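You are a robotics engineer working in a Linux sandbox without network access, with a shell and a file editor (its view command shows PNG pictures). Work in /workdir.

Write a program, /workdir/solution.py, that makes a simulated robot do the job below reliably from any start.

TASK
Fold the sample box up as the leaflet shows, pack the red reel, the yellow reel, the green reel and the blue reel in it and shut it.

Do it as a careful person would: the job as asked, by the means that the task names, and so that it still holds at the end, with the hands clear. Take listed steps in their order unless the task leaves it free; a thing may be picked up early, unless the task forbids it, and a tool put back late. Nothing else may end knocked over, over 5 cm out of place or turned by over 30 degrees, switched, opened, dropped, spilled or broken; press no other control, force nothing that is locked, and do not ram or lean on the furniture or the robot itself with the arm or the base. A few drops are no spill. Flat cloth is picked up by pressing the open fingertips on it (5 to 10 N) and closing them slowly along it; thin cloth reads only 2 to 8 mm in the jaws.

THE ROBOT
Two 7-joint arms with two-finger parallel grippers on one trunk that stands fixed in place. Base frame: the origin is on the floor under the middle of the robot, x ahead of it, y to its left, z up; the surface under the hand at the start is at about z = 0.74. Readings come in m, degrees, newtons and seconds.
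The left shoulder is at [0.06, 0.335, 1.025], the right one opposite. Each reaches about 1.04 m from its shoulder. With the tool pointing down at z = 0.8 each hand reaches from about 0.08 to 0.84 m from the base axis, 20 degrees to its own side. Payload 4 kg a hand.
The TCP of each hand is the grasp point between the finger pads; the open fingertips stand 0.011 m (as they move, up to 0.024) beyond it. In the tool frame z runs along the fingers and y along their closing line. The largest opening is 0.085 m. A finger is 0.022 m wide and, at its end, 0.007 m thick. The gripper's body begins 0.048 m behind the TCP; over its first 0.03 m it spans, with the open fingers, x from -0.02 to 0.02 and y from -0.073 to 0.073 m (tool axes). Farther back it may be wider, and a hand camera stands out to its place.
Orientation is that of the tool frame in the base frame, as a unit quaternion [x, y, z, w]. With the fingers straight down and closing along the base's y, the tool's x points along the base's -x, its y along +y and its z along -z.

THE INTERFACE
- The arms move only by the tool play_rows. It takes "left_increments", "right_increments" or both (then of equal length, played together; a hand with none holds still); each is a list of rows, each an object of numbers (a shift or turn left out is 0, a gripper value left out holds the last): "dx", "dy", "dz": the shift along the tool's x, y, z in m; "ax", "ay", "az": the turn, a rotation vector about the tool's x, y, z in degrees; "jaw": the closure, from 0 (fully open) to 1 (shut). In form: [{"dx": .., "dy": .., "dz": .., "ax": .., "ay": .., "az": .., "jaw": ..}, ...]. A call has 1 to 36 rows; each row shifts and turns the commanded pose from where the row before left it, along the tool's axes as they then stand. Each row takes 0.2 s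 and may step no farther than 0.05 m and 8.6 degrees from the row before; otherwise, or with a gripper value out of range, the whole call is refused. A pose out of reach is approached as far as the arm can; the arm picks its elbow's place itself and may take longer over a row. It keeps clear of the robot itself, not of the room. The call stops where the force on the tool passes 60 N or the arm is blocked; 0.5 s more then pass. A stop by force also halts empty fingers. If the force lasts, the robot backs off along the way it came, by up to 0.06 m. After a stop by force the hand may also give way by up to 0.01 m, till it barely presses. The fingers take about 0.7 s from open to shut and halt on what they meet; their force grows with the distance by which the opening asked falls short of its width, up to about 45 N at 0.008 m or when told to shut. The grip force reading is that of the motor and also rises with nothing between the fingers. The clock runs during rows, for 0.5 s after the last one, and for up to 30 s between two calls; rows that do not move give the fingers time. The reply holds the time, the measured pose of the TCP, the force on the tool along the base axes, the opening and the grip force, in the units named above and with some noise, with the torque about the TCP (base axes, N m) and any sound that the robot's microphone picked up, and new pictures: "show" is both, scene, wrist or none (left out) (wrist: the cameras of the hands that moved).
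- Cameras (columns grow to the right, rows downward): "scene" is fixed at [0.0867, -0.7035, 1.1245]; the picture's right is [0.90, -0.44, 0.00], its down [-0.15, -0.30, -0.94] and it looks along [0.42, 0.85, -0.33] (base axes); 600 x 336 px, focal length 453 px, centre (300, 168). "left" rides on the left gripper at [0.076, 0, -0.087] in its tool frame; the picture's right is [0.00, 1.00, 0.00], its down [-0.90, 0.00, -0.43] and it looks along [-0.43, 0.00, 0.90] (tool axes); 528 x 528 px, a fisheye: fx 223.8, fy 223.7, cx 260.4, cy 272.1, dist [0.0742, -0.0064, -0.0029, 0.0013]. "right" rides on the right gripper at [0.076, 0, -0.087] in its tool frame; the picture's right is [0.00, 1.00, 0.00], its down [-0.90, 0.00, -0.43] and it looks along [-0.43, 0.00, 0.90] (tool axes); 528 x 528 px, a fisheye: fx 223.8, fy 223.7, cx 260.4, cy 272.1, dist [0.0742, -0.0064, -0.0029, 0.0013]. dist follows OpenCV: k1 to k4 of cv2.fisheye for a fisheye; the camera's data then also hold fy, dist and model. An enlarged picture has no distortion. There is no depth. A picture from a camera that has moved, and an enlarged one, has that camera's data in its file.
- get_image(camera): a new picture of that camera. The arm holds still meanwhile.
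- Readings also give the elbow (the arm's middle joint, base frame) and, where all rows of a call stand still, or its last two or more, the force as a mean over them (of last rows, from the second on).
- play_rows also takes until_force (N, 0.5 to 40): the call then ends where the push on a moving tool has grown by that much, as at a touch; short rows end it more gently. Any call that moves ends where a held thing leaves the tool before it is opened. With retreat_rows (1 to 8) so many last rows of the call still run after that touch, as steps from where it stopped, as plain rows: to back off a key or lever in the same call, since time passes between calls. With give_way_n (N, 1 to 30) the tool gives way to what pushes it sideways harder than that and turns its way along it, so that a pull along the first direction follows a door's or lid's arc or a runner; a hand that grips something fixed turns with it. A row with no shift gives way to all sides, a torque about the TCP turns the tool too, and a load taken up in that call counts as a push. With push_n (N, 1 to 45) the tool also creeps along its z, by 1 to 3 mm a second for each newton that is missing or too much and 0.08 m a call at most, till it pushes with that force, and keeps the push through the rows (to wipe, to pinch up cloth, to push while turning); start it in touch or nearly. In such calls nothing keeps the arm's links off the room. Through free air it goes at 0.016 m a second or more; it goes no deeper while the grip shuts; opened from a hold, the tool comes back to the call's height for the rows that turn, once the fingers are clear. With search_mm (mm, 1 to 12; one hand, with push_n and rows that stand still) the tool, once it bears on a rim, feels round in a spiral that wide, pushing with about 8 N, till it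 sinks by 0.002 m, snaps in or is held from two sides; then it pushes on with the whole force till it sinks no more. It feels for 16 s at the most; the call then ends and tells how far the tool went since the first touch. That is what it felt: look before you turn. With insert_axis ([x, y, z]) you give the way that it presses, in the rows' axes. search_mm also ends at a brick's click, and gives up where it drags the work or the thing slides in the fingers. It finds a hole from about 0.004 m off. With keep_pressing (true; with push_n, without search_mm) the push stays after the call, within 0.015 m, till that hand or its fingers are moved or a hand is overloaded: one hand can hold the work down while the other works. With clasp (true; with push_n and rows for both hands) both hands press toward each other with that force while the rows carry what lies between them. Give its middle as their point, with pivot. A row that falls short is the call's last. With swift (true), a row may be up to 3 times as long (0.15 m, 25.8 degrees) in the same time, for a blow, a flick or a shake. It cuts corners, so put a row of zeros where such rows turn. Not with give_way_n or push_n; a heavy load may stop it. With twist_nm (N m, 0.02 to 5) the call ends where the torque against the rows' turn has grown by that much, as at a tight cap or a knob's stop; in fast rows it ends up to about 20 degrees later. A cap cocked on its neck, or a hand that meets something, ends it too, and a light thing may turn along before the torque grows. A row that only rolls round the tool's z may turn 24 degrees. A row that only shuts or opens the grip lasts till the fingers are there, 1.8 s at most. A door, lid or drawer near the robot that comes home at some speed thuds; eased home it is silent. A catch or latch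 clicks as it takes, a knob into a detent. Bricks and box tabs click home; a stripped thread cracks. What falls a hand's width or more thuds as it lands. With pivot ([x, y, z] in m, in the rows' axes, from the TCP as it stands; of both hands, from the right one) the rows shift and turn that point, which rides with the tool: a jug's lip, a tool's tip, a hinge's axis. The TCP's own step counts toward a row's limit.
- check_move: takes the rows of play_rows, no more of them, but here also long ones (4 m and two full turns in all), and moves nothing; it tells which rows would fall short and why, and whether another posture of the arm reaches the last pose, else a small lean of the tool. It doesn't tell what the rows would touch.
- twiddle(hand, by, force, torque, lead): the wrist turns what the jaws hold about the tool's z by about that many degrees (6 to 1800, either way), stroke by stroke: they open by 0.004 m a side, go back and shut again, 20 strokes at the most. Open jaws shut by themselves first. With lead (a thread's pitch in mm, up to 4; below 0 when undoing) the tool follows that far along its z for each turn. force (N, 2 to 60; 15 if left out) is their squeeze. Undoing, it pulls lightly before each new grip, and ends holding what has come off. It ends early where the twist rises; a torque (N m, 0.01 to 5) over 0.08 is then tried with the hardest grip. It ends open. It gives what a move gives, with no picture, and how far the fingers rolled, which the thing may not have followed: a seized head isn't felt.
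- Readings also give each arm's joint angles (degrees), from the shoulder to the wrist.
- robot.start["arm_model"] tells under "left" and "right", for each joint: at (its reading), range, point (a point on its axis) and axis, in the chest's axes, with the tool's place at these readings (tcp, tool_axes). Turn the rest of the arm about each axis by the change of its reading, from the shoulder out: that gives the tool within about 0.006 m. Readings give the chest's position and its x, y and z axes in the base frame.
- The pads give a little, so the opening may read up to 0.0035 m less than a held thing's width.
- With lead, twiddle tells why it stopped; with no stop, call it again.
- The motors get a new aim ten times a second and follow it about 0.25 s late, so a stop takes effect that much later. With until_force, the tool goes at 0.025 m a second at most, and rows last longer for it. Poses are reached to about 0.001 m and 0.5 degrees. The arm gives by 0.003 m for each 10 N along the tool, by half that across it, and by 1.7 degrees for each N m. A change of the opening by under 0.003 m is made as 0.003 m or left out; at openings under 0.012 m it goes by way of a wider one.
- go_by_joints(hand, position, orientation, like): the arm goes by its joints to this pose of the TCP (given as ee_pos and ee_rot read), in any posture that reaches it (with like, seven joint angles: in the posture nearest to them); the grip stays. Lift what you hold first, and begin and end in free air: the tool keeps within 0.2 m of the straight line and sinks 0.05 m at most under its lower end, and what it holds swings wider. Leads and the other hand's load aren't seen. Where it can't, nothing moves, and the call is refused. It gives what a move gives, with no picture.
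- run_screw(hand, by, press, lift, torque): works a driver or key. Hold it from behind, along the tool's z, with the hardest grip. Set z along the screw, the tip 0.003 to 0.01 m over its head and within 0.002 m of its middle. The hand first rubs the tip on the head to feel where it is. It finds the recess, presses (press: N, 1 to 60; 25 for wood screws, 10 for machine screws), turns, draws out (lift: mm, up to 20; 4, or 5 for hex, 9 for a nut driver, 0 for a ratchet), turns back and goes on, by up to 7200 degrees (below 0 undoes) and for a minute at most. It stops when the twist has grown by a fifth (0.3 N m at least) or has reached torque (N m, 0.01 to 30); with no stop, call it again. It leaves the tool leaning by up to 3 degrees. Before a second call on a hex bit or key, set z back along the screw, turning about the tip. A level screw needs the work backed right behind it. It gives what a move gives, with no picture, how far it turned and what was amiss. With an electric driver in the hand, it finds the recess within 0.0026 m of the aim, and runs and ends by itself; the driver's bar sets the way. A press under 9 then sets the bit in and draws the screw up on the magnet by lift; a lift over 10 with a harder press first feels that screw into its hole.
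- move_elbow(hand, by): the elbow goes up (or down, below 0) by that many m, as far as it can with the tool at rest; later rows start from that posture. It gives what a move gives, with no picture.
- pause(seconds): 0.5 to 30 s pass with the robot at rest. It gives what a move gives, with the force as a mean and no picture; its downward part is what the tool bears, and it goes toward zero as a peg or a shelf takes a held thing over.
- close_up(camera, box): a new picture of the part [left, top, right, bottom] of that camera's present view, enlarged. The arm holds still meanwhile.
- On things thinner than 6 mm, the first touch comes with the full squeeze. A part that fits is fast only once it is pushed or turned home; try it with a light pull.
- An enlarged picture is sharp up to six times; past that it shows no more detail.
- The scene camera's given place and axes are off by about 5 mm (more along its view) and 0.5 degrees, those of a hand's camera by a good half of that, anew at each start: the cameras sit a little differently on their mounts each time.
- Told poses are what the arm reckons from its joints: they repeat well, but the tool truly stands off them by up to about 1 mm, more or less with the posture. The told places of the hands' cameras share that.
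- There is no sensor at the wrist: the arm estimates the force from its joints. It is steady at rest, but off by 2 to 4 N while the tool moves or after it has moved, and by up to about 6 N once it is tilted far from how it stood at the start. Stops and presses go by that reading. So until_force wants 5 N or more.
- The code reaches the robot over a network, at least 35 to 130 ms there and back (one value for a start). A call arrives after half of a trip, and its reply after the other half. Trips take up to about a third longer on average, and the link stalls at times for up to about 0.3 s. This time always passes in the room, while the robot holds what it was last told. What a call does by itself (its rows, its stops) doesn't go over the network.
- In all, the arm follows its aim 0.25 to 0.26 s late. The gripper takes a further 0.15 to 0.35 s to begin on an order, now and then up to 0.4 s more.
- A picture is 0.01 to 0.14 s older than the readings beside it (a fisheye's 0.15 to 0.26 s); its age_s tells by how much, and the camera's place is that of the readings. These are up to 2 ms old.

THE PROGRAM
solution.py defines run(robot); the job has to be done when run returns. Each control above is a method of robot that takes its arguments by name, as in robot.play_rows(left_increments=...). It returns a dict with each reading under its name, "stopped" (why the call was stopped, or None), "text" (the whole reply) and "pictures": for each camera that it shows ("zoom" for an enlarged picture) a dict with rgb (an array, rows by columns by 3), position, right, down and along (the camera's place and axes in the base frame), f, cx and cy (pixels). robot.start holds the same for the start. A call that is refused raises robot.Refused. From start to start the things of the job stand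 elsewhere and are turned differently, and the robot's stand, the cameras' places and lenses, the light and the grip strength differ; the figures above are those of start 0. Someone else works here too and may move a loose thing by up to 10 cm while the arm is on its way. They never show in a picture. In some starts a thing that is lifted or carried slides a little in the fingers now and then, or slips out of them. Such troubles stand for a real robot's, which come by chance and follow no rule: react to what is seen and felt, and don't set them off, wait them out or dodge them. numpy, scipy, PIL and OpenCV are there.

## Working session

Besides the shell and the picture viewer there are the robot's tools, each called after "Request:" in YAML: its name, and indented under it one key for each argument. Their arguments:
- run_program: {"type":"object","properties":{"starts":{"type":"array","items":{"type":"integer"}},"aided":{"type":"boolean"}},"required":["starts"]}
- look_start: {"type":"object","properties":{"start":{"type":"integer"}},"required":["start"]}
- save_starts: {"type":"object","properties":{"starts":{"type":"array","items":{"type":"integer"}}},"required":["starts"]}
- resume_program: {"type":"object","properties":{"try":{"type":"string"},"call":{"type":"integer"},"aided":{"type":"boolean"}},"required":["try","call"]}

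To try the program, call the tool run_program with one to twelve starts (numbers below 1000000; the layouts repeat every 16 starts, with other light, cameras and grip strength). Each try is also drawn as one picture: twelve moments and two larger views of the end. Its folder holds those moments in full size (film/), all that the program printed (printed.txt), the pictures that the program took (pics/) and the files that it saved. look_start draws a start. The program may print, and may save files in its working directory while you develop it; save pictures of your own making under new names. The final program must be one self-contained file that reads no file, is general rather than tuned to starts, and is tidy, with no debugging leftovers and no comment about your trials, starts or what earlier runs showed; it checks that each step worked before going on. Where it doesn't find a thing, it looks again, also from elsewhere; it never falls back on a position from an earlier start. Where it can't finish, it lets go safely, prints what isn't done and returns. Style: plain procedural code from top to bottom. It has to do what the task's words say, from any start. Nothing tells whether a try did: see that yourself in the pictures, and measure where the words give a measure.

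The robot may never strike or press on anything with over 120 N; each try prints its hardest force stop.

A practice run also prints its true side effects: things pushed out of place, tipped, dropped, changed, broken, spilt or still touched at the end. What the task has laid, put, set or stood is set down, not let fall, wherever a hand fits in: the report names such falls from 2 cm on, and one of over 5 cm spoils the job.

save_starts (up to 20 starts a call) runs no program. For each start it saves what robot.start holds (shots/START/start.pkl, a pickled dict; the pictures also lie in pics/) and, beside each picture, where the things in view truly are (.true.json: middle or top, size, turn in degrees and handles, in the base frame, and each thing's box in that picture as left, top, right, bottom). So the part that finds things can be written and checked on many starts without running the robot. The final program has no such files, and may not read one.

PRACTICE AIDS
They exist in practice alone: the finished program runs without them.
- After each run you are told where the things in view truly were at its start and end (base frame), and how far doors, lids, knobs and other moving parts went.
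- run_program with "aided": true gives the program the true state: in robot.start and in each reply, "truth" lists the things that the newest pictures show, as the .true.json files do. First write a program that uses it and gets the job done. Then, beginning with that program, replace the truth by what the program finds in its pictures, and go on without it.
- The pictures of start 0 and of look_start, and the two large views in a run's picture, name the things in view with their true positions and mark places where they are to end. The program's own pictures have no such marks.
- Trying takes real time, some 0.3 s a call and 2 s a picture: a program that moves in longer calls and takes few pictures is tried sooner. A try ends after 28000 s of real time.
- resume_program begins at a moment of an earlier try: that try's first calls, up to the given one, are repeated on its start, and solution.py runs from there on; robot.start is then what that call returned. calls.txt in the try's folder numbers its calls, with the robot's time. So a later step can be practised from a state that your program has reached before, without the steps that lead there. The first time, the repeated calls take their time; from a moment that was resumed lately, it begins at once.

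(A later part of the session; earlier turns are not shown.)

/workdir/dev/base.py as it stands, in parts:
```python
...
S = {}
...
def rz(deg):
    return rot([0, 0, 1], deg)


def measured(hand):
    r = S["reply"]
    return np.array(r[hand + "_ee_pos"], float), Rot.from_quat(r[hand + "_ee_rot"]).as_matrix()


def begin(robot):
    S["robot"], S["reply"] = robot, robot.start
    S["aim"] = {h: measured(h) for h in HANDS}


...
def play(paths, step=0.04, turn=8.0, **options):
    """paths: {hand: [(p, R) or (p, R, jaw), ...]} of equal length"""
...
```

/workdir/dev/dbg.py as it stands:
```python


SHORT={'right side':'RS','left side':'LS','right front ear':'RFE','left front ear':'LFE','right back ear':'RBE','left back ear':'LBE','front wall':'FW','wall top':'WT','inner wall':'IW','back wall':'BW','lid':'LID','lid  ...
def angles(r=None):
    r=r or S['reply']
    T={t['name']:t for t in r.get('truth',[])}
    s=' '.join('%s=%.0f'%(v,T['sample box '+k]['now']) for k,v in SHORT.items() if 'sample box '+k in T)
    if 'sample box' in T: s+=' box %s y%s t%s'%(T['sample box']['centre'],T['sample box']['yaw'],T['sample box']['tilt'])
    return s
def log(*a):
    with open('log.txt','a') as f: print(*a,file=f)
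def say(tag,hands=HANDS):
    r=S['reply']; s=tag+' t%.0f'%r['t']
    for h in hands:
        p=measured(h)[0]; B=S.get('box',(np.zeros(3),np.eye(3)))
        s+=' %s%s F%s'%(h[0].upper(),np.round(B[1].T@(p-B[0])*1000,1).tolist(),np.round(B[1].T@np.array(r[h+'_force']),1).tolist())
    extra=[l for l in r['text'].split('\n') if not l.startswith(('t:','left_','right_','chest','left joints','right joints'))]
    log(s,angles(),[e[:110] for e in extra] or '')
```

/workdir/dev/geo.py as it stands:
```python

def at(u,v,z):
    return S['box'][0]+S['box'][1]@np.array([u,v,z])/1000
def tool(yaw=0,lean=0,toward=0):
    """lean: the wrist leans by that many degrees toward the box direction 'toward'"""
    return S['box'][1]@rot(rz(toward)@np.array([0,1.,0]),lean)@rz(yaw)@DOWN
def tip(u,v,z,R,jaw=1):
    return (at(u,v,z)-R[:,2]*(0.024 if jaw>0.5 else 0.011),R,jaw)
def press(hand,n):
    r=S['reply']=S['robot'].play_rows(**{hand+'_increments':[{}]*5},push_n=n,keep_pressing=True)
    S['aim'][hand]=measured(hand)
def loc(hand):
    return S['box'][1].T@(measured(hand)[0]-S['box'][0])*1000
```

```bash
cd /workdir; ./lg
```

```text
hold t7 L[0.5, 73.7, 15.9] F[-3.7, 9.0, 27.9] box [0.371, 0.014, 0.741] y-8.0 t0 
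low t8 R[149.1, -20.0, 24.0] F[-1.0, 0.1, 1.5] box [0.371, 0.013, 0.741] y-8.0 t0 
edge t10 R[145.5, -19.9, 25.0] F[3.2, -0.7, 1.1] RS=1 box [0.371, 0.013, 0.741] y-8.0 t0 
z1 t10 R[145.3, -20.1, 25.3] F[3.4, -0.4, 0.7] RS=1 box [0.371, 0.013, 0.741] y-8.0 t0 
z2 t12 R[145.3, -20.3, 25.9] F[3.4, -0.5, 0.5] RS=2 box [0.371, 0.013, 0.741] y-8.0 t0 
z4 t13 R[145.0, -20.5, 28.0] F[3.4, -1.8, -0.8] RS=4 box [0.371, 0.013, 0.741] y-8.0 t0 
z7 t14 R[142.9, -19.4, 31.7] F[0.0, -1.7, 0.3] RS=1 box [0.371, 0.013, 0.741] y-8.0 t0 
z12 t16 R[141.9, -19.4, 36.5] F[-0.1, -1.3, -0.2] RS=1 box [0.371, 0.012, 0.741] y-8.0 t0 
low t21 R[97.9, -29.9, 15.6] F[-0.6, -1.6, 0.7] RS=1 box [0.371, 0.012, 0.741] y-8.0 t0 
edge t23 R[92.5, -29.9, 15.9] F[2.1, -1.6, 1.2] RS=1 box [0.371, 0.012, 0.741] y-8.0 t0 
z1 t24 R[92.6, -29.9, 16.9] F[2.0, -2.1, 1.6] RS=2 box [0.371, 0.012, 0.741] y-8.0 t0 
z2 t25 R[92.5, -30.0, 17.0] F[2.3, -1.9, 0.8] RS=2 box [0.371, 0.012, 0.741] y-8.0 t0 
z4 t26 R[92.2, -30.2, 19.2] F[2.7, -1.8, -0.4] RS=5 box [0.371, 0.012, 0.741] y-8.0 t0 
z7 t28 R[90.0, -30.0, 22.9] F[-1.5, -2.3, 0.6] RS=1 box [0.371, 0.012, 0.741] y-8.0 t0 
z12 t29 R[90.0, -29.5, 27.3] F[-0.6, -3.1, 0.5] RS=1 box [0.371, 0.012, 0.741] y-8.0 t0 
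```

```bash
cd /workdir; cat > dev/e2.py <<'E'

def run(robot):
    begin(robot)
    S['box']=(np.array([0.371,0.013,0.74]),rz(-7.9))
    RL=tool(90,20,90); RR=tool(0)
    play({'left':[tip(0,60,120,RL,0),tip(0,60,10,RL,0)],'right':[tip(160,-20,150,RR),tip(160,-20,20,RR)]})
    play({'left':[tip(0,60,-10,RL,0)]},until_force=8,step=0.003)
    press('left',40); say('hold',['left'])
    play({'right':[tip(150,-20,-0.5,RR)]}); say('low',['right'])
    play({'right':[tip(140,-20,-0.5,RR)]},step=0.001); say('edge',['right'])
    for z in (2,4,6,9,12,16,22,30):
        play({'right':[tip(140-z*z/97,-20,z-0.5,RR)]},step=0.001,show='scene' if z==12 else 'none'); say('z%d'%z,['right'])
    play({'right':[tip(160,-20,30,RR)]}); say('back')
    for u,z in ((120,25),(160,25),(105,25),(160,25),(97,25),(160,25),(85,30),(160,30)):
        play({'right':[tip(u,-20,z,RR)]},step=0.008); say('u%d'%u,['right'])
E
cat dev/base.py dev/dbg.py dev/geo.py dev/e2.py > solution.py
```

```text
(no output)
```

Request:
run_program:
  starts: [7]
  aided: true

```text
start 7: the program ran to its end; ended at 42 s after 22 calls; force stops 0; side effects: sample box is still touched; picture: runs/007_start7/film.png
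truly, at the start (base frame, m): sample box middle [0.371, 0.014, 0.741], turned -8.0 degrees; red reel middle [0.618, 0.178, 0.751], turned 93.0 degrees; sample box inside top [0.372, 0.016, 0.743], turned -8.0 degrees; yellow reel middle [0.621, 0.096, 0.751], turned -72.0 degrees; green reel middle [0.604, -0.005, 0.751], turned 173.0 degrees; blue reel middle [0.554, -0.167, 0.751], turned -87.0 degrees; sample box right lid wing middle [0.502, 0.227, 0.741], turned to 0.0 degrees (shut 90.0, open 0.0); sample box right back ear middle [0.497, 0.113, 0.741], turned to 0.0 degrees (shut 90.0, open 0.0); sample box lid middle [0.402, 0.238, 0.741], turned to 0.0 degrees (shut 90.0, open 0.0); sample box back wall middle [0.387, 0.129, 0.741], turned to -0.0 degrees (shut 90.0, open 0.0); sample box lid flap middle [0.417, 0.343, 0.741], turned to 0.0 degrees (shut 90.0, open 0.0); sample box right side middle [0.481, -0.001, 0.741], turned to 0.0 degrees (shut 90.0, open 0.0); sample box left lid wing middle [0.303, 0.255, 0.741], turned to 0.0 degrees (shut 90.0, open 0.0); sample box left back ear middle [0.278, 0.143, 0.741], turned to 0.0 degrees (shut 90.0, open 0.0); sample box right front ear middle [0.465, -0.118, 0.741], turned to -0.0 degrees (shut 90.0, open 0.0); alcohol bottle middle [0.325, -0.345, 0.783], turned -90.0 degrees
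truly, at the end (base frame, m): sample box middle [0.371, 0.011, 0.741], turned -8.0 degrees; red reel middle [0.618, 0.178, 0.751], turned 93.0 degrees; sample box inside top [0.371, 0.013, 0.743], turned -8.0 degrees; yellow reel middle [0.621, 0.096, 0.751], turned -72.0 degrees; green reel middle [0.604, -0.005, 0.751], turned 173.0 degrees; blue reel middle [0.554, -0.167, 0.751], turned -87.0 degrees; sample box back wall middle [0.387, 0.126, 0.741], turned to 0.2 degrees (shut 90.0, open 0.0); sample box right side middle [0.48, -0.005, 0.742], turned to 0.5 degrees (shut 90.0, open 0.0); sample box right back ear middle [0.497, 0.109, 0.742], turned to 0.1 degrees (shut 90.0, open 0.0); sample box left back ear middle [0.278, 0.141, 0.742], turned to 0.3 degrees (shut 90.0, open 0.0); sample box right front ear middle [0.463, -0.121, 0.742], turned to -0.0 degrees (shut 90.0, open 0.0); sample box left side middle [0.261, 0.027, 0.742], turned to 0.1 degrees (shut 90.0, open 0.0); sample box lid middle [0.403, 0.235, 0.742], turned to -0.2 degrees (shut 90.0, open 0.0); sample box front wall middle [0.354, -0.103, 0.742], turned to -0.0 degrees (shut 90.0, open 0.0); sample box right lid wing middle [0.504, 0.224, 0.742], turned to -0.0 degrees (shut 90.0, open 0.0); sample box left lid wing middle [0.304, 0.253, 0.742], turned to -0.0 degrees (shut 90.0, open 0.0)
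truly, parts that move: sample box right lid wing turns from 90 (shut) to 0 (open) degrees: 0 at the start, 0 to 0 on the way, -0 at the end; sample box right back ear turns from 90 (shut) to 0 (open) degrees: 0 at the start, 0 to 0.1 on the way, 0.1 at the end; sample box lid turns from 90 (shut) to 0 (open) degrees: 0 at the start, -0.2 to 0 on the way, -0.2 at the end; sample box back wall turns from 90 (shut) to 0 (open) degrees: -0 at the start, -0 to 0.2 on the way, 0.2 at the end; sample box lid flap turns from 90 (shut) to 0 (open) degrees: 0 at the start, 0 to 0 on the way, 0 at the end; sample box right side turns from 90 (shut) to 0 (open) degrees: 0 at the start, 0 to 6.7 on the way, 0.5 at the end; sample box left lid wing turns from 90 (shut) to 0 (open) degrees: 0 at the start, 0 to 0 on the way, -0 at the end; sample box left back ear turns from 90 (shut) to 0 (open) degrees: 0 at the start, 0 to 0.3 on the way, 0.3 at the end
```

```bash
cd /workdir; ./lg
```

```text
hold t7 L[0.5, 63.3, 15.8] F[-4.1, 12.9, 37.8] box [0.371, 0.014, 0.741] y-8.0 t0 
low t7 R[149.4, -20.6, 24.0] F[0.2, 0.1, 1.4] box [0.371, 0.013, 0.741] y-8.0 t0 
edge t10 R[145.3, -21.0, 24.7] F[8.6, -0.3, 1.5] RS=1 box [0.371, 0.013, 0.741] y-8.0 t0 
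z2 t11 R[144.7, -21.9, 26.4] F[8.1, -1.0, 0.3] RS=3 box [0.371, 0.013, 0.741] y-8.0 t0 
z4 t12 R[144.4, -22.1, 28.1] F[6.7, -1.2, -0.5] RS=5 box [0.371, 0.013, 0.741] y-8.0 t0 
z6 t14 R[144.0, -22.4, 29.4] F[6.5, -1.5, -1.0] RS=7 box [0.37, 0.012, 0.741] y-8.0 t0 
z9 t15 R[138.6, -20.3, 33.0] F[-0.7, -0.9, 0.9] box [0.37, 0.012, 0.741] y-8.0 t0 
z12 t16 R[137.7, -20.2, 36.0] F[-0.6, -1.4, 0.9] box [0.37, 0.012, 0.741] y-8.0 t0 
z16 t18 R[136.3, -20.0, 39.9] F[-0.8, -1.5, 0.8] box [0.37, 0.012, 0.741] y-8.0 t0 
z22 t20 R[134.8, -20.1, 46.6] F[-1.0, -1.1, 0.5] box [0.37, 0.012, 0.741] y-8.0 t0 
z30 t23 R[130.7, -20.3, 54.8] F[-0.3, -2.3, 1.6] box [0.37, 0.012, 0.741] y-8.0 t0 
back t23 L[0.6, 61.4, 15.9] F[-4.3, 9.9, 37.8] R[159.2, -19.9, 54.5] F[-0.5, -1.4, 1.0] box [0.371, 0.012, 0.741] y-8.0 t0 
u120 t25 R[119.9, -20.1, 50.7] F[-0.5, -1.2, 0.2] box [0.371, 0.012, 0.741] y-8.0 t0 
u160 t27 R[159.3, -20.6, 49.8] F[-2.3, -1.5, 0.6] box [0.371, 0.012, 0.741] y-8.0 t0 
u105 t29 R[104.6, -20.5, 50.2] F[0.4, -2.3, 1.2] box [0.371, 0.012, 0.741] y-8.0 t0 
u160 t32 R[160.9, -19.9, 50.6] F[-0.1, -0.2, 2.1] box [0.371, 0.012, 0.741] y-8.0 t0 
u97 t34 R[97.1, -20.5, 50.0] F[-1.0, 0.2, 0.5] box [0.371, 0.012, 0.741] y-8.0 t0 
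u160 t36 R[160.6, -20.1, 50.3] F[-0.5, -0.3, 1.0] box [0.371, 0.012, 0.741] y-8.0 t0 
u85 t39 R[85.7, -20.0, 55.4] F[0.0, -0.3, 1.7] box [0.371, 0.011, 0.741] y-8.0 t0 
u160 t42 R[160.4, -20.2, 55.4] F[-1.0, -0.3, 1.0] box [0.371, 0.011, 0.741] y-8.0 t0 
```

```bash
cd /workdir; cat >> dev/geo.py <<'E'
def pad(u,v,z,R):
    return (at(u,v,z)-R[:,2]*0.011-R[:,1]*0.0425,R,0)
def press(hand,n):
    R=S['aim'][hand][1]
    r=S['reply']=S['robot'].play_rows(**{hand+'_increments':[{}]*5},push_n=n,keep_pressing=True,insert_axis=(R.T@[0,0,-1.]).tolist())
    S['aim'][hand]=measured(hand)
def now(n):
    S['reply']=S['robot'].play_rows(right_increments=[{}],show='scene') if 0 else S['reply']
    return {t['name']:t for t in S['reply']['truth']}['sample box '+n]['now']
E
cat > dev/e2.py <<'E'

def run(robot):
    begin(robot)
    S['box']=(np.array([0.371,0.014,0.74]),rz(-7.9))
    RL=tool(90,25,90); RR=tool(-90,4,0)
    play({'left':[tip(0,50,120,RL,0),tip(0,50,10,RL,0)],'right':[pad(145,-40,150,RR),pad(145,-40,20,RR)]})
    play({'left':[tip(0,50,-10,RL,0)]},until_force=8,step=0.003)
    press('left',40); say('hold',['left'])
    for I in (5,8,12,16):
        play({'right':[pad(142,-40,20,RR),pad(142,-40,0,RR)]}); say('low',['right'])
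        play({'right':[pad(135-I,-40,0,RR)]},step=0.003); say('edge%d'%I,['right'])
        play({'right':[pad(135-I-z*z/97,-40,z,RR) for z in (2,4,6,8)]}); say('z8',['right'])
        play({'right':[pad(135-I-z*z/97,-40,z,RR) for z in (10,12,14,16)]}); say('z16',['right'])
        if now('right side')>12: break
    play({'right':[pad(145,-40,16,RR)]}); say('back',['right'])
    RR=tool(-90,30,0)
    play({'right':[pad(145,-40,16,RR),pad(145,-40,5,RR)]});
    for u,z in ((120,6),(140,10),(105,15),(140,15),(95,20),(140,20),(88,25),(140,25)):
        play({'right':[pad(u,-40,z,RR)]},step=0.008); say('u%d'%u,['right'])
E
cat dev/base.py dev/dbg.py dev/geo.py dev/e2.py > solution.py
```

```text
(no output)
```

Request:
run_program:
  starts: [7]
  aided: true

```text
start 7: the program ran to its end; ended at 41 s after 25 calls; force stops 0; side effects: sample box is still touched; picture: runs/008_start7/film.png
truly, at the start (base frame, m): sample box middle [0.371, 0.014, 0.741], turned -8.0 degrees; red reel middle [0.618, 0.178, 0.751], turned 93.0 degrees; sample box inside top [0.372, 0.016, 0.743], turned -8.0 degrees; yellow reel middle [0.621, 0.096, 0.751], turned -72.0 degrees; green reel middle [0.604, -0.005, 0.751], turned 173.0 degrees; blue reel middle [0.554, -0.167, 0.751], turned -87.0 degrees; sample box right lid wing middle [0.502, 0.227, 0.741], turned to 0.0 degrees (shut 90.0, open 0.0); sample box right back ear middle [0.497, 0.113, 0.741], turned to 0.0 degrees (shut 90.0, open 0.0); sample box lid middle [0.402, 0.238, 0.741], turned to 0.0 degrees (shut 90.0, open 0.0); sample box back wall middle [0.387, 0.129, 0.741], turned to -0.0 degrees (shut 90.0, open 0.0); sample box lid flap middle [0.417, 0.343, 0.741], turned to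 0.0 degrees (shut 90.0, open 0.0); sample box right side middle [0.481, -0.001, 0.741], turned to 0.0 degrees (shut 90.0, open 0.0); sample box left lid wing middle [0.303, 0.255, 0.741], turned to 0.0 degrees (shut 90.0, open 0.0); sample box left back ear middle [0.278, 0.143, 0.741], turned to 0.0 degrees (shut 90.0, open 0.0); sample box right front ear middle [0.465, -0.118, 0.741], turned to -0.0 degrees (shut 90.0, open 0.0); alcohol bottle middle [0.325, -0.345, 0.783], turned -90.0 degrees
truly, at the end (base frame, m): sample box middle [0.37, 0.013, 0.741], turned -9.0 degrees; red reel middle [0.618, 0.178, 0.751], turned 93.0 degrees; sample box inside top [0.37, 0.015, 0.743], turned -9.0 degrees; yellow reel middle [0.621, 0.096, 0.751], turned -72.0 degrees; green reel middle [0.604, -0.005, 0.751], turned 173.0 degrees; blue reel middle [0.554, -0.167, 0.751], turned -87.0 degrees; sample box back wall middle [0.387, 0.127, 0.742], turned to 0.3 degrees (shut 90.0, open 0.0); sample box right side middle [0.479, -0.004, 0.743], turned to 4.1 degrees (shut 90.0, open 0.0); sample box right front ear middle [0.461, -0.12, 0.743], turned to -0.0 degrees (shut 90.0, open 0.0); sample box left side middle [0.26, 0.03, 0.742], turned to 0.1 degrees (shut 90.0, open 0.0); sample box right back ear middle [0.496, 0.11, 0.743], turned to 0.1 degrees (shut 90.0, open 0.0); sample box left back ear middle [0.278, 0.144, 0.742], turned to 0.2 degrees (shut 90.0, open 0.0); sample box front wall middle [0.352, -0.102, 0.742], turned to 0.0 degrees (shut 90.0, open 0.0); sample box wall top middle [0.348, -0.129, 0.742], turned to -0.0 degrees (shut 90.0, open 0.0); sample box lid middle [0.404, 0.237, 0.742], turned to -0.3 degrees (shut 90.0, open 0.0); sample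 box inner wall middle [0.344, -0.155, 0.742], turned to -0.0 degrees (shut 90.0, open 0.0)
truly, parts that move: sample box right lid wing turns from 90 (shut) to 0 (open) degrees: 0 at the start, 0 to 0 on the way, 0 at the end; sample box right back ear turns from 90 (shut) to 0 (open) degrees: 0 at the start, 0 to 0.1 on the way, 0.1 at the end; sample box lid turns from 90 (shut) to 0 (open) degrees: 0 at the start, -0.3 to 0 on the way, -0.3 at the end; sample box back wall turns from 90 (shut) to 0 (open) degrees: -0 at the start, -0 to 0.3 on the way, 0.3 at the end; sample box lid flap turns from 90 (shut) to 0 (open) degrees: 0 at the start, 0 to 0 on the way, 0 at the end; sample box right side turns from 90 (shut) to 0 (open) degrees: 0 at the start, 0 to 21.9 on the way, 4.1 at the end; sample box left lid wing turns from 90 (shut) to 0 (open) degrees: 0 at the start, 0 to 0 on the way, 0 at the end; sample box left back ear turns from 90 (shut) to 0 (open) degrees: 0 at the start, 0 to 0.2 on the way, 0.2 at the end
```

```bash
cd /workdir; ./lg
```

```text
hold t7 L[-0.3, 54.6, 16.3] F[-5.2, 4.1, 40.0] box [0.371, 0.014, 0.741] y-8.0 t0 
low t8 R[100.0, -40.4, 14.3] F[-1.2, -1.2, 0.4] box [0.371, 0.014, 0.741] y-8.0 t0 
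edge5 t9 R[92.6, -40.6, 14.6] F[6.0, -1.0, 0.0] RS=1 box [0.371, 0.014, 0.741] y-8.0 t0 
z8 t11 R[91.3, -40.9, 21.7] F[5.9, -1.4, -2.3] RS=9 box [0.371, 0.014, 0.741] y-8.0 t0 
z16 t12 R[85.1, -40.2, 30.3] F[-0.9, -0.8, -0.3] box [0.371, 0.014, 0.741] y-8.0 t0 
low t13 R[99.9, -40.1, 14.2] F[-0.9, -0.9, 0.6] box [0.371, 0.014, 0.741] y-8.0 t0 
edge8 t15 R[91.8, -40.5, 15.3] F[10.5, -1.4, -0.2] RS=2 box [0.371, 0.014, 0.741] y-8.0 t0 
z8 t16 R[90.2, -41.0, 22.7] F[8.8, -1.2, -1.5] RS=10 box [0.371, 0.013, 0.741] y-8.0 t0 
z16 t17 R[81.7, -40.4, 30.3] F[-0.7, 0.6, 0.2] box [0.371, 0.013, 0.741] y-8.0 t0 
low t18 R[99.5, -39.7, 14.2] F[-0.3, -1.3, 2.3] box [0.371, 0.013, 0.741] y-8.0 t0 
edge12 t20 R[90.2, -40.9, 16.6] F[12.8, 0.1, 1.1] RS=4 box [0.37, 0.013, 0.741] y-8.0 t0 
z8 t22 R[88.6, -41.5, 23.5] F[11.3, -2.0, -0.4] RS=12 box [0.37, 0.013, 0.741] y-9.0 t0 
z16 t23 R[86.0, -41.7, 31.1] F[10.8, -1.6, -0.1] RS=22 box [0.369, 0.013, 0.741] y-9.0 t0 
back t24 R[101.8, -40.6, 30.6] F[-0.4, -1.3, 1.5] RS=5 box [0.369, 0.013, 0.741] y-9.0 t0 
u120 t28 R[88.5, -40.4, 37.3] F[-2.3, -0.0, 1.6] RS=2 box [0.369, 0.013, 0.741] y-9.0 t0 
u140 t29 R[108.9, -40.4, 41.0] F[-0.7, -1.0, -0.2] RS=4 box [0.369, 0.013, 0.741] y-9.0 t0 
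u105 t31 R[73.5, -40.7, 46.3] F[0.7, 2.2, 0.2] RS=4 box [0.37, 0.013, 0.741] y-9.0 t0 
u140 t32 R[108.8, -40.1, 46.1] F[-0.9, 0.8, 0.8] RS=4 box [0.37, 0.013, 0.741] y-9.0 t0 
u95 t34 R[63.7, -40.4, 50.6] F[-1.4, 1.7, -0.4] RS=4 box [0.37, 0.013, 0.741] y-9.0 t0 
u140 t37 R[108.7, -40.4, 51.8] F[-1.4, 0.4, 0.9] RS=4 box [0.37, 0.013, 0.741] y-9.0 t0 
u88 t39 R[56.3, -40.0, 57.2] F[-0.3, 1.1, 1.7] RS=4 box [0.37, 0.013, 0.741] y-9.0 t0 
u140 t41 R[108.4, -40.1, 57.2] F[-1.0, 1.8, 0.3] RS=4 box [0.37, 0.013, 0.741] y-9.0 t0 
```

```bash
cd /workdir; cat > dev/e2.py <<'E'

def run(robot):
    begin(robot)
    S['box']=(np.array([0.371,0.014,0.74]),rz(-7.9))
    RL=tool(90,30,90); RR=tool(-90,4,0)
    play({'left':[tip(-30,50,120,RL,0),tip(-30,50,10,RL,0)],'right':[pad(145,-40,150,RR),pad(145,-40,20,RR)]})
    play({'left':[tip(-30,50,-10,RL,0)]},until_force=8,step=0.003)
    press('left',40); say('hold',['left'])
    play({'right':[pad(142,-40,20,RR),pad(142,-40,0,RR)]}); say('low',['right'])
    I=13
    path=[pad(135-I*k/4,-40,0,RR) for k in range(5)]
    for a in (3,6,10,15,20,25,30,35,40,45):
        i=np.interp(a,[20,45],[I,0]); a=np.radians(a)
        path.append(pad(86.5+48.5*np.cos(a)-i,-40,np.minimum(48.5*np.sin(a),20),RR))
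    play({'right':path}); say('arc',['right'])
    for a in (60,75,90,105,120,135):
        h=30 if a<=105 else 20
        s=np.radians(a)
        u=86.5+1.5+(48.5*np.cos(s) if a<90 else h/np.tan(s))
        play({'right':[pad(u,-40,h,RR)]},step=0.008); say('a%d'%a,['right'])
        play({'right':[pad(140,-40,h,RR)]},step=0.02); say('  rel',[])
    S['reply']=robot.pause(seconds=20); say('later',[])
    play({'right':[pad(140,-40,80,RR)]},step=0.02,show='both'); say('  rel',[])
E
cat dev/base.py dev/dbg.py dev/geo.py dev/e2.py > solution.py
```

```text
(no output)
```

Request:
run_program:
  starts: [7]
  aided: true

```text
start 7: the program ran to its end; ended at 53 s after 19 calls; force stops 0; side effects: sample box is still touched; picture: runs/009_start7/film.png
truly, at the start (base frame, m): sample box middle [0.371, 0.014, 0.741], turned -8.0 degrees; red reel middle [0.618, 0.178, 0.751], turned 93.0 degrees; sample box inside top [0.372, 0.016, 0.743], turned -8.0 degrees; yellow reel middle [0.621, 0.096, 0.751], turned -72.0 degrees; green reel middle [0.604, -0.005, 0.751], turned 173.0 degrees; blue reel middle [0.554, -0.167, 0.751], turned -87.0 degrees; sample box right lid wing middle [0.502, 0.227, 0.741], turned to 0.0 degrees (shut 90.0, open 0.0); sample box right back ear middle [0.497, 0.113, 0.741], turned to 0.0 degrees (shut 90.0, open 0.0); sample box lid middle [0.402, 0.238, 0.741], turned to 0.0 degrees (shut 90.0, open 0.0); sample box back wall middle [0.387, 0.129, 0.741], turned to -0.0 degrees (shut 90.0, open 0.0); sample box lid flap middle [0.417, 0.343, 0.741], turned to 0.0 degrees (shut 90.0, open 0.0); sample box right side middle [0.481, -0.001, 0.741], turned to 0.0 degrees (shut 90.0, open 0.0); sample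 box left lid wing middle [0.303, 0.255, 0.741], turned to 0.0 degrees (shut 90.0, open 0.0); sample box left back ear middle [0.278, 0.143, 0.741], turned to 0.0 degrees (shut 90.0, open 0.0); sample box right front ear middle [0.465, -0.118, 0.741], turned to -0.0 degrees (shut 90.0, open 0.0); alcohol bottle middle [0.325, -0.345, 0.783], turned -90.0 degrees
truly, at the end (base frame, m): sample box middle [0.37, 0.013, 0.741], turned -9.0 degrees; red reel middle [0.618, 0.178, 0.751], turned 93.0 degrees; sample box inside top [0.37, 0.014, 0.743], turned -9.0 degrees; yellow reel middle [0.621, 0.096, 0.751], turned -72.0 degrees; green reel middle [0.604, -0.005, 0.751], turned 173.0 degrees; blue reel middle [0.554, -0.167, 0.751], turned -87.0 degrees; sample box back wall middle [0.387, 0.127, 0.742], turned to 0.3 degrees (shut 90.0, open 0.0); sample box right side middle [0.479, -0.004, 0.745], turned to 7.4 degrees (shut 90.0, open 0.0); sample box left side middle [0.26, 0.029, 0.742], turned to 0.2 degrees (shut 90.0, open 0.0); sample box left back ear middle [0.278, 0.143, 0.742], turned to 0.3 degrees (shut 90.0, open 0.0); sample box right front ear middle [0.461, -0.12, 0.745], turned to -0.0 degrees (shut 90.0, open 0.0); sample box right back ear middle [0.496, 0.11, 0.745], turned to 0.1 degrees (shut 90.0, open 0.0); sample box front wall middle [0.352, -0.102, 0.742], turned to -0.0 degrees (shut 90.0, open 0.0); sample box wall top middle [0.348, -0.129, 0.742], turned to -0.0 degrees (shut 90.0, open 0.0); sample box lid middle [0.404, 0.236, 0.742], turned to -0.3 degrees (shut 90.0, open 0.0); sample box left lid wing middle [0.305, 0.255, 0.742], turned to 0.0 degrees (shut 90.0, open 0.0)
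truly, parts that move: sample box right lid wing turns from 90 (shut) to 0 (open) degrees: 0 at the start, 0 to 0 on the way, 0 at the end; sample box right back ear turns from 90 (shut) to 0 (open) degrees: 0 at the start, 0 to 0.1 on the way, 0.1 at the end; sample box lid turns from 90 (shut) to 0 (open) degrees: 0 at the start, -0.3 to 0 on the way, -0.3 at the end; sample box back wall turns from 90 (shut) to 0 (open) degrees: -0 at the start, -0 to 0.3 on the way, 0.3 at the end; sample box lid flap turns from 90 (shut) to 0 (open) degrees: 0 at the start, 0 to 0 on the way, 0 at the end; sample box right side turns from 90 (shut) to 0 (open) degrees: 0 at the start, 0 to 25.8 on the way, 7.4 at the end; sample box left lid wing turns from 90 (shut) to 0 (open) degrees: 0 at the start, 0 to 0 on the way, 0 at the end; sample box left back ear turns from 90 (shut) to 0 (open) degrees: 0 at the start, 0 to 0.3 on the way, 0.3 at the end
```

```bash
cd /workdir; ./lg
```

```text
hold t7 L[-30.5, 55.8, 16.7] F[-1.4, 4.5, 42.3] box [0.371, 0.014, 0.741] y-8.0 t0 
low t8 R[99.8, -41.0, 14.6] F[-1.1, -0.5, 1.0] box [0.371, 0.014, 0.741] y-8.0 t0 
arc t12 R[84.4, -42.3, 35.4] F[7.3, -3.1, -0.5] RS=26 box [0.369, 0.013, 0.741] y-9.0 t0 
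a60 t13 R[70.1, -39.8, 44.3] F[-0.0, -0.5, -0.1] RS=7 box [0.369, 0.013, 0.741] y-9.0 t0 
  rel t14 RS=7 box [0.369, 0.013, 0.741] y-9.0 t0 
a75 t15 R[58.6, -40.2, 44.6] F[0.0, -0.8, 0.9] RS=7 box [0.369, 0.013, 0.741] y-9.0 t0 
  rel t16 RS=7 box [0.369, 0.013, 0.741] y-9.0 t0 
a90 t18 R[45.1, -40.3, 44.8] F[0.9, -1.4, 0.0] RS=7 box [0.369, 0.013, 0.741] y-9.0 t0 
  rel t19 RS=7 box [0.369, 0.013, 0.741] y-9.0 t0 
a105 t22 R[37.6, -40.1, 44.9] F[0.2, -0.5, 0.4] RS=7 box [0.37, 0.013, 0.741] y-9.0 t0 
  rel t23 RS=7 box [0.37, 0.013, 0.741] y-9.0 t0 
a120 t25 R[34.1, -40.3, 34.9] F[-0.4, -1.3, 0.3] RS=7 box [0.37, 0.013, 0.741] y-9.0 t0 
  rel t27 RS=7 box [0.37, 0.013, 0.741] y-9.0 t0 
a135 t29 R[25.2, -40.6, 34.1] F[1.0, -2.3, 0.3] RS=7 box [0.37, 0.013, 0.741] y-9.0 t0 
  rel t31 RS=7 box [0.37, 0.013, 0.741] y-9.0 t0 
later t51 RS=7 box [0.37, 0.013, 0.741] y-9.0 t0 
  rel t52 RS=7 box [0.37, 0.013, 0.741] y-9.0 t0 
```

```bash
cd /workdir; python3 - <<'E'
s=open('dev/e2.py').read()
s=s.replace("""    for a in (3,6,10,15,20,25,30,35,40,45):
        i=np.interp(a,[20,45],[I,0]); a=np.radians(a)
        path.append(pad(86.5+48.5*np.cos(a)-i,-40,np.minimum(48.5*np.sin(a),20),RR))
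    play({'right':path}); say('arc',['right'])
""","""    for a in (3,6,10,15,20,25,30,35,40,45,50,55):
        i=np.interp(a,[20,45],[I,6]); a=np.radians(a)
        path.append(pad(86.5+48.5*np.cos(a)-i,-40,44*np.sin(a),RR))
    play({'right':path}); say('arc',['right'])
    play({'right':[pad(145,-40,30,RR),pad(145,-40,8,RR)]}); say('rel',[])
    play({'right':[pad(110,-40,8,RR)]},step=0.008); say('in',['right'])
""").replace("(60,75,90,105,120,135)","(75,90,105,120,135)").replace("play({'right':[pad(140,-40,h,RR)]},step=0.02); say('  rel',[])","play({'right':[pad(125,-40,h,RR)]},step=0.02); say('  rel',[])").replace("h=30 if a<=105 else 20","h=20")
open('dev/e2.py','w').write(s)
E
cat dev/base.py dev/dbg.py dev/geo.py dev/e2.py > solution.py
```

```text
(no output)
```

Request:
run_program:
  starts: [7]
  aided: true

```text
start 7: the program ran to its end; ended at 51 s after 19 calls; force stops 0; side effects: sample box is still touched; picture: runs/010_start7/film.png
truly, at the start (base frame, m): sample box middle [0.371, 0.014, 0.741], turned -8.0 degrees; red reel middle [0.618, 0.178, 0.751], turned 93.0 degrees; sample box inside top [0.372, 0.016, 0.743], turned -8.0 degrees; yellow reel middle [0.621, 0.096, 0.751], turned -72.0 degrees; green reel middle [0.604, -0.005, 0.751], turned 173.0 degrees; blue reel middle [0.554, -0.167, 0.751], turned -87.0 degrees; sample box right lid wing middle [0.502, 0.227, 0.741], turned to 0.0 degrees (shut 90.0, open 0.0); sample box right back ear middle [0.497, 0.113, 0.741], turned to 0.0 degrees (shut 90.0, open 0.0); sample box lid middle [0.402, 0.238, 0.741], turned to 0.0 degrees (shut 90.0, open 0.0); sample box back wall middle [0.387, 0.129, 0.741], turned to -0.0 degrees (shut 90.0, open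 0.0); sample box lid flap middle [0.417, 0.343, 0.741], turned to 0.0 degrees (shut 90.0, open 0.0); sample box right side middle [0.481, -0.001, 0.741], turned to 0.0 degrees (shut 90.0, open 0.0); sample box left lid wing middle [0.303, 0.255, 0.741], turned to 0.0 degrees (shut 90.0, open 0.0); sample box left back ear middle [0.278, 0.143, 0.741], turned to 0.0 degrees (shut 90.0, open 0.0); sample box right front ear middle [0.465, -0.118, 0.741], turned to -0.0 degrees (shut 90.0, open 0.0); alcohol bottle middle [0.325, -0.345, 0.783], turned -90.0 degrees
truly, at the end (base frame, m): sample box middle [0.37, 0.013, 0.741], turned -9.0 degrees; red reel middle [0.618, 0.178, 0.751], turned 93.0 degrees; sample box inside top [0.37, 0.015, 0.743], turned -9.0 degrees; yellow reel middle [0.621, 0.096, 0.751], turned -72.0 degrees; green reel middle [0.604, -0.005, 0.751], turned 173.0 degrees; blue reel middle [0.554, -0.167, 0.751], turned -87.0 degrees; sample box back wall middle [0.387, 0.127, 0.741], turned to 0.3 degrees (shut 90.0, open 0.0); sample box right side middle [0.479, -0.004, 0.744], turned to 6.9 degrees (shut 90.0, open 0.0); sample box left side middle [0.26, 0.03, 0.742], turned to 0.2 degrees (shut 90.0, open 0.0); sample box left back ear middle [0.278, 0.143, 0.742], turned to 0.2 degrees (shut 90.0, open 0.0); sample box right front ear middle [0.461, -0.12, 0.744], turned to -0.0 degrees (shut 90.0, open 0.0); sample box right back ear middle [0.496, 0.11, 0.744], turned to 0.1 degrees (shut 90.0, open 0.0); sample box front wall middle [0.352, -0.102, 0.742], turned to -0.0 degrees (shut 90.0, open 0.0); sample box wall top middle [0.348, -0.129, 0.742], turned to -0.0 degrees (shut 90.0, open 0.0); sample box lid middle [0.404, 0.236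, 0.742], turned to -0.3 degrees (shut 90.0, open 0.0); sample box left lid wing middle [0.305, 0.255, 0.742], turned to 0.0 degrees (shut 90.0, open 0.0)
truly, parts that move: sample box right lid wing turns from 90 (shut) to 0 (open) degrees: 0 at the start, 0 to 0 on the way, 0 at the end; sample box right back ear turns from 90 (shut) to 0 (open) degrees: 0 at the start, 0 to 0.1 on the way, 0.1 at the end; sample box lid turns from 90 (shut) to 0 (open) degrees: 0 at the start, -0.3 to 0 on the way, -0.3 at the end; sample box back wall turns from 90 (shut) to 0 (open) degrees: -0 at the start, -0 to 0.3 on the way, 0.3 at the end; sample box lid flap turns from 90 (shut) to 0 (open) degrees: 0 at the start, 0 to 0 on the way, 0 at the end; sample box right side turns from 90 (shut) to 0 (open) degrees: 0 at the start, 0 to 7.5 on the way, 6.9 at the end; sample box left lid wing turns from 90 (shut) to 0 (open) degrees: 0 at the start, 0 to 0 on the way, 0 at the end; sample box left back ear turns from 90 (shut) to 0 (open) degrees: 0 at the start, 0 to 0.2 on the way, 0.2 at the end
```

```bash
cd /workdir; ./lg
```

```text
hold t7 L[-29.9, 55.5, 16.8] F[-3.1, 2.8, 40.4] box [0.371, 0.014, 0.741] y-8.0 t0 
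low t8 R[99.2, -41.1, 14.2] F[-0.8, -0.8, 0.7] box [0.371, 0.014, 0.741] y-8.0 t0 
arc t12 R[66.1, -39.9, 50.9] F[-0.7, -0.9, -0.6] RS=8 box [0.369, 0.013, 0.741] y-9.0 t0 
rel t13 RS=8 box [0.369, 0.013, 0.741] y-9.0 t0 
in t14 R[67.5, -40.8, 22.4] F[1.6, -1.7, 1.2] RS=7 box [0.369, 0.013, 0.741] y-9.0 t0 
a75 t16 R[57.9, -40.3, 35.1] F[-1.1, -0.1, 1.5] RS=7 box [0.369, 0.013, 0.741] y-9.0 t0 
  rel t16 RS=7 box [0.369, 0.013, 0.741] y-9.0 t0 
a90 t18 R[45.2, -40.6, 35.1] F[0.3, -1.1, -0.2] RS=7 box [0.369, 0.013, 0.741] y-9.0 t0 
  rel t19 RS=7 box [0.369, 0.013, 0.741] y-9.0 t0 
a105 t21 R[40.3, -40.4, 34.6] F[-0.6, -1.6, 0.4] RS=7 box [0.369, 0.013, 0.741] y-9.0 t0 
  rel t22 RS=7 box [0.369, 0.013, 0.741] y-9.0 t0 
a120 t24 R[34.9, -39.8, 35.1] F[-0.5, -1.2, 1.6] RS=7 box [0.369, 0.013, 0.741] y-9.0 t0 
  rel t25 RS=7 box [0.369, 0.013, 0.741] y-9.0 t0 
a135 t27 R[25.8, -40.3, 34.9] F[-1.0, -1.6, 0.8] RS=7 box [0.369, 0.013, 0.741] y-9.0 t0 
  rel t29 RS=7 box [0.369, 0.013, 0.741] y-9.0 t0 
later t49 RS=7 box [0.37, 0.013, 0.741] y-9.0 t0 
  rel t50 RS=7 box [0.37, 0.013, 0.741] y-9.0 t0 
```

```bash
cd /workdir; cat > dev/e2.py <<'E'

def run(robot):
    begin(robot)
    S['box']=(np.array([0.371,0.014,0.74]),rz(-7.9))
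    RL=tool(90,30,90); RR=tool(-90,4,0)
    play({'left':[tip(-30,50,120,RL,0),tip(-30,50,10,RL,0)],'right':[pad(145,-40,150,RR),pad(145,-40,20,RR)]})
    play({'left':[tip(-30,50,-10,RL,0)]},until_force=8,step=0.003)
    press('left',40); say('hold',['left'])
    play({'right':[pad(142,-40,20,RR),pad(142,-40,-1,RR)]}); say('low',['right'])
    I=13
    path=[pad(135-I*k/4,-40,-1-k*0.6,RR) for k in range(5)]
    for a in (3,8,15,22,28):
        i=I; a=np.radians(a)
        path.append(pad(86.5+48.5*np.cos(a)-i,-40,44*np.sin(a)-2,RR))
    play({'right':path}); say('arc',['right'])
    RR=tool(-90,25,0)
    play({'right':[pad(145,-40,30,RR),pad(142,-40,3.2,RR)]}); say('rel',['right'])
    for u,z in ((134,3.2),(128,4),(122,6),(114,10)):
        play({'right':[pad(u,-40,z,RR)]},step=0.004); say('in',['right'])
    RR=tool(-90,4,0)
    for a in (75,90,105,120,135):
        h=20
        s=np.radians(a)
        u=86.5+1.5+(48.5*np.cos(s) if a<90 else h/np.tan(s))
        play({'right':[pad(u,-40,h,RR)]},step=0.008); say('a%d'%a,['right'])
        play({'right':[pad(125,-40,h,RR)]},step=0.02); say('  rel',[])
    S['reply']=robot.pause(seconds=20); say('later',[])
    play({'right':[pad(140,-40,80,RR)]},step=0.02,show='both'); say('  rel',[])
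E
cat dev/base.py dev/dbg.py dev/geo.py dev/e2.py > solution.py
```

```text
(no output)
```

Request:
run_program:
  starts: [7]
  aided: true

```text
start 7: the program ran to its end; ended at 53 s after 22 calls; force stops 0; side effects: sample box is still touched; picture: runs/011_start7/film.png
truly, at the start (base frame, m): sample box middle [0.371, 0.014, 0.741], turned -8.0 degrees; red reel middle [0.618, 0.178, 0.751], turned 93.0 degrees; sample box inside top [0.372, 0.016, 0.743], turned -8.0 degrees; yellow reel middle [0.621, 0.096, 0.751], turned -72.0 degrees; green reel middle [0.604, -0.005, 0.751], turned 173.0 degrees; blue reel middle [0.554, -0.167, 0.751], turned -87.0 degrees; sample box right lid wing middle [0.502, 0.227, 0.741], turned to 0.0 degrees (shut 90.0, open 0.0); sample box right back ear middle [0.497, 0.113, 0.741], turned to 0.0 degrees (shut 90.0, open 0.0); sample box lid middle [0.402, 0.238, 0.741], turned to 0.0 degrees (shut 90.0, open 0.0); sample box back wall middle [0.387, 0.129, 0.741], turned to -0.0 degrees (shut 90.0, open 0.0); sample box lid flap middle [0.417, 0.343, 0.741], turned to 0.0 degrees (shut 90.0, open 0.0); sample box right side middle [0.481, -0.001, 0.741], turned to 0.0 degrees (shut 90.0, open 0.0); sample box left lid wing middle [0.303, 0.255, 0.741], turned to 0.0 degrees (shut 90.0, open 0.0); sample box left back ear middle [0.278, 0.143, 0.741], turned to 0.0 degrees (shut 90.0, open 0.0); sample box right front ear middle [0.465, -0.118, 0.741], turned to -0.0 degrees (shut 90.0, open 0.0); alcohol bottle middle [0.325, -0.345, 0.783], turned -90.0 degrees
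truly, at the end (base frame, m): sample box middle [0.368, 0.012, 0.741], turned -9.0 degrees; red reel middle [0.618, 0.178, 0.751], turned 93.0 degrees; sample box inside top [0.368, 0.014, 0.743], turned -9.0 degrees; yellow reel middle [0.621, 0.096, 0.751], turned -72.0 degrees; green reel middle [0.604, -0.005, 0.751], turned 173.0 degrees; blue reel middle [0.554, -0.167, 0.751], turned -87.0 degrees; sample box back wall middle [0.387, 0.127, 0.742], turned to 0.4 degrees (shut 90.0, open 0.0); sample box right side middle [0.467, -0.004, 0.762], turned to 56.3 degrees (shut 90.0, open 0.0); sample box left side middle [0.259, 0.03, 0.742], turned to 0.2 degrees (shut 90.0, open 0.0); sample box left back ear middle [0.277, 0.144, 0.742], turned to 0.3 degrees (shut 90.0, open 0.0); sample box right front ear middle [0.448, -0.12, 0.762], turned to -0.0 degrees (shut 90.0, open 0.0); sample box right back ear middle [0.485, 0.11, 0.761], turned to 0.1 degrees (shut 90.0, open 0.0); sample box front wall middle [0.349, -0.102, 0.742], turned to -0.0 degrees (shut 90.0, open 0.0); sample box lid middle [0.404, 0.236, 0.742], turned to -0.4 degrees (shut 90.0, open 0.0); sample box wall top middle [0.345, -0.129, 0.742], turned to -0.0 degrees (shut 90.0, open 0.0); sample box left lid wing middle [0.305, 0.255, 0.742], turned to 0.0 degrees (shut 90.0, open 0.0)
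truly, parts that move: sample box right lid wing turns from 90 (shut) to 0 (open) degrees: 0 at the start, 0 to 0 on the way, 0 at the end; sample box right back ear turns from 90 (shut) to 0 (open) degrees: 0 at the start, 0 to 0.1 on the way, 0.1 at the end; sample box lid turns from 90 (shut) to 0 (open) degrees: 0 at the start, -0.4 to 0 on the way, -0.4 at the end; sample box back wall turns from 90 (shut) to 0 (open) degrees: -0 at the start, -0 to 0.4 on the way, 0.4 at the end; sample box lid flap turns from 90 (shut) to 0 (open) degrees: 0 at the start, 0 to 0 on the way, 0 at the end; sample box right side turns from 90 (shut) to 0 (open) degrees: 0 at the start, 0 to 115.6 on the way, 56.3 at the end; sample box left lid wing turns from 90 (shut) to 0 (open) degrees: 0 at the start, 0 to 0 on the way, 0 at the end; sample box left back ear turns from 90 (shut) to 0 (open) degrees: 0 at the start, 0 to 0.3 on the way, 0.3 at the end
```

```bash
cd /workdir; ./lg
```

```text
hold t7 L[-30.1, 55.6, 16.8] F[-2.5, 4.7, 41.7] box [0.371, 0.014, 0.741] y-8.0 t0 
low t9 R[100.2, -40.5, 13.9] F[-2.0, -1.0, 3.1] box [0.371, 0.014, 0.741] y-8.0 t0 
arc t11 R[84.4, -42.7, 34.3] F[13.3, -3.7, -0.3] RS=26 box [0.369, 0.013, 0.741] y-9.0 t0 
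rel t13 R[108.3, -40.2, 30.9] F[-0.3, 0.2, 0.5] RS=7 box [0.369, 0.013, 0.741] y-9.0 t0 
in t14 R[100.1, -39.6, 31.5] F[0.1, 0.2, 0.6] RS=7 box [0.369, 0.013, 0.741] y-9.0 t0 
in t15 R[96.5, -40.1, 32.5] F[4.9, -0.7, 1.3] RS=8 box [0.369, 0.013, 0.741] y-9.0 t0 
in t16 R[95.0, -40.3, 35.3] F[9.7, 0.6, 1.1] RS=13 box [0.369, 0.013, 0.741] y-9.0 t0 
in t17 R[91.8, -41.3, 40.8] F[15.0, 0.7, 1.6] RS=21 box [0.369, 0.013, 0.741] y-9.0 t0 
a75 t18 R[69.8, -40.4, 40.7] F[13.0, -3.5, 7.9] RS=53 box [0.368, 0.012, 0.741] y-9.0 t0 
  rel t19 RS=28 box [0.368, 0.012, 0.741] y-9.0 t0 
a90 t21 R[50.5, -39.8, 36.7] F[4.3, -2.1, 2.8] RS=78 box [0.368, 0.012, 0.741] y-9.0 t0 
  rel t22 RS=37 box [0.368, 0.012, 0.741] y-9.0 t0 
a105 t24 R[44.1, -40.3, 36.0] F[4.7, -0.9, 2.0] RS=85 box [0.368, 0.012, 0.741] y-9.0 t0 
  rel t25 RS=41 box [0.368, 0.012, 0.741] y-9.0 t0 
a120 t27 R[40.7, -39.7, 35.9] F[7.0, 1.1, 2.2] RS=92 box [0.368, 0.012, 0.741] y-9.0 t0 
  rel t28 RS=44 box [0.368, 0.012, 0.741] y-9.0 t0 
a135 t30 R[31.7, -39.8, 35.0] F[7.9, 0.1, 0.0] RS=116 box [0.368, 0.012, 0.741] y-9.0 t0 
  rel t31 RS=56 box [0.368, 0.012, 0.741] y-9.0 t0 
later t52 RS=56 box [0.368, 0.012, 0.741] y-9.0 t0 
  rel t53 RS=56 box [0.368, 0.012, 0.741] y-9.0 t0 
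```

```bash
cd /workdir; cat > dev/e3.py <<'E'

def run(robot):
    begin(robot)
    S['box']=(np.array([0.368,0.012,0.74]),rz(-9.0))
    RR=tool(-90,10,-90)
    play({'right':[tip(135,-50,70,RR)]}); 
    for a in (130,145,160,175,185):
        s=np.radians(a)
        r=32
        path=[tip(130,-50,30,RR),tip(100,-50,30,RR)]
        for b in np.linspace(95,a,6):
            s=np.radians(b)
            path.append(tip(86.5+r*np.cos(s)+1.5*np.sin(s)+7,-50,1.5+r*np.sin(s)-1.5*np.cos(s),RR))
        play({'right':path},step=0.01,show='scene'); say('a%d'%a,['right'])
        play({'right':path[::-1]},step=0.02); say('  rel',[])
    play({'right':[tip(130,-50,90,RR)]},step=0.02,show='both'); say('  rel',[])
E
cat dev/base.py dev/dbg.py dev/geo.py dev/e3.py > solution.py
```

```text
(no output)
```

Request:
resume_program:
  try: "runs/011_start7"
  call: 22
  aided: true

```text
start 7: the program ran to its end; ended at 83 s after 12 calls; force stops 0; side effects: sample box is still touched; picture: runs/012_start7/film.png
truly, at the start (base frame, m): sample box middle [0.371, 0.014, 0.741], turned -8.0 degrees; red reel middle [0.618, 0.178, 0.751], turned 93.0 degrees; sample box inside top [0.372, 0.016, 0.743], turned -8.0 degrees; yellow reel middle [0.621, 0.096, 0.751], turned -72.0 degrees; green reel middle [0.604, -0.005, 0.751], turned 173.0 degrees; blue reel middle [0.554, -0.167, 0.751], turned -87.0 degrees; sample box right lid wing middle [0.502, 0.227, 0.741], turned to 0.0 degrees (shut 90.0, open 0.0); sample box right back ear middle [0.497, 0.113, 0.741], turned to 0.0 degrees (shut 90.0, open 0.0); sample box lid middle [0.402, 0.238, 0.741], turned to 0.0 degrees (shut 90.0, open 0.0); sample box back wall middle [0.387, 0.129, 0.741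], turned to -0.0 degrees (shut 90.0, open 0.0); sample box lid flap middle [0.417, 0.343, 0.741], turned to 0.0 degrees (shut 90.0, open 0.0); sample box right side middle [0.481, -0.001, 0.741], turned to 0.0 degrees (shut 90.0, open 0.0); sample box left lid wing middle [0.303, 0.255, 0.741], turned to 0.0 degrees (shut 90.0, open 0.0); sample box left back ear middle [0.278, 0.143, 0.741], turned to 0.0 degrees (shut 90.0, open 0.0); sample box right front ear middle [0.465, -0.118, 0.741], turned to -0.0 degrees (shut 90.0, open 0.0); alcohol bottle middle [0.325, -0.345, 0.783], turned -90.0 degrees
truly, at the end (base frame, m): sample box middle [0.368, 0.012, 0.741], turned -9.0 degrees; red reel middle [0.618, 0.178, 0.751], turned 93.0 degrees; sample box inside top [0.369, 0.014, 0.743], turned -9.0 degrees; yellow reel middle [0.621, 0.096, 0.751], turned -72.0 degrees; green reel middle [0.604, -0.005, 0.751], turned 173.0 degrees; blue reel middle [0.554, -0.167, 0.751], turned -87.0 degrees; sample box back wall middle [0.387, 0.127, 0.742], turned to 0.4 degrees (shut 90.0, open 0.0); sample box left side middle [0.259, 0.03, 0.742], turned to 0.2 degrees (shut 90.0, open 0.0); sample box left back ear middle [0.278, 0.144, 0.742], turned to 0.4 degrees (shut 90.0, open 0.0); sample box right side middle [0.456, -0.002, 0.765], turned to 83.7 degrees (shut 90.0, open 0.0); sample box right front ear middle [0.448, -0.118, 0.764], turned to -20.0 degrees (shut 90.0, open 0.0); sample box right back ear middle [0.483, 0.109, 0.764], turned to -20.0 degrees (shut 90.0, open 0.0); sample box lid middle [0.404, 0.236, 0.742], turned to -0.4 degrees (shut 90.0, open 0.0); sample box front wall middle [0.35, -0.102, 0.742], turned to 0.0 degrees (shut 90.0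, open 0.0); sample box left lid wing middle [0.305, 0.255, 0.742], turned to 0.0 degrees (shut 90.0, open 0.0); sample box left front ear middle [0.24, -0.086, 0.742], turned to -0.0 degrees (shut 90.0, open 0.0)
truly, parts that move: sample box right lid wing turns from 90 (shut) to 0 (open) degrees: 0 at the start, 0 to 0 on the way, 0 at the end; sample box right back ear turns from 90 (shut) to 0 (open) degrees: 0 at the start, -31 to 0.1 on the way, -20 at the end; sample box lid turns from 90 (shut) to 0 (open) degrees: 0 at the start, -0.4 to 0 on the way, -0.4 at the end; sample box back wall turns from 90 (shut) to 0 (open) degrees: -0 at the start, -0 to 0.4 on the way, 0.4 at the end; sample box lid flap turns from 90 (shut) to 0 (open) degrees: 0 at the start, 0 to 0 on the way, 0 at the end; sample box right side turns from 90 (shut) to 0 (open) degrees: 0 at the start, 0 to 148.4 on the way, 83.7 at the end; sample box left lid wing turns from 90 (shut) to 0 (open) degrees: 0 at the start, 0 to 0 on the way, 0 at the end; sample box left back ear turns from 90 (shut) to 0 (open) degrees: 0 at the start, 0 to 0.4 on the way, 0.4 at the end
```

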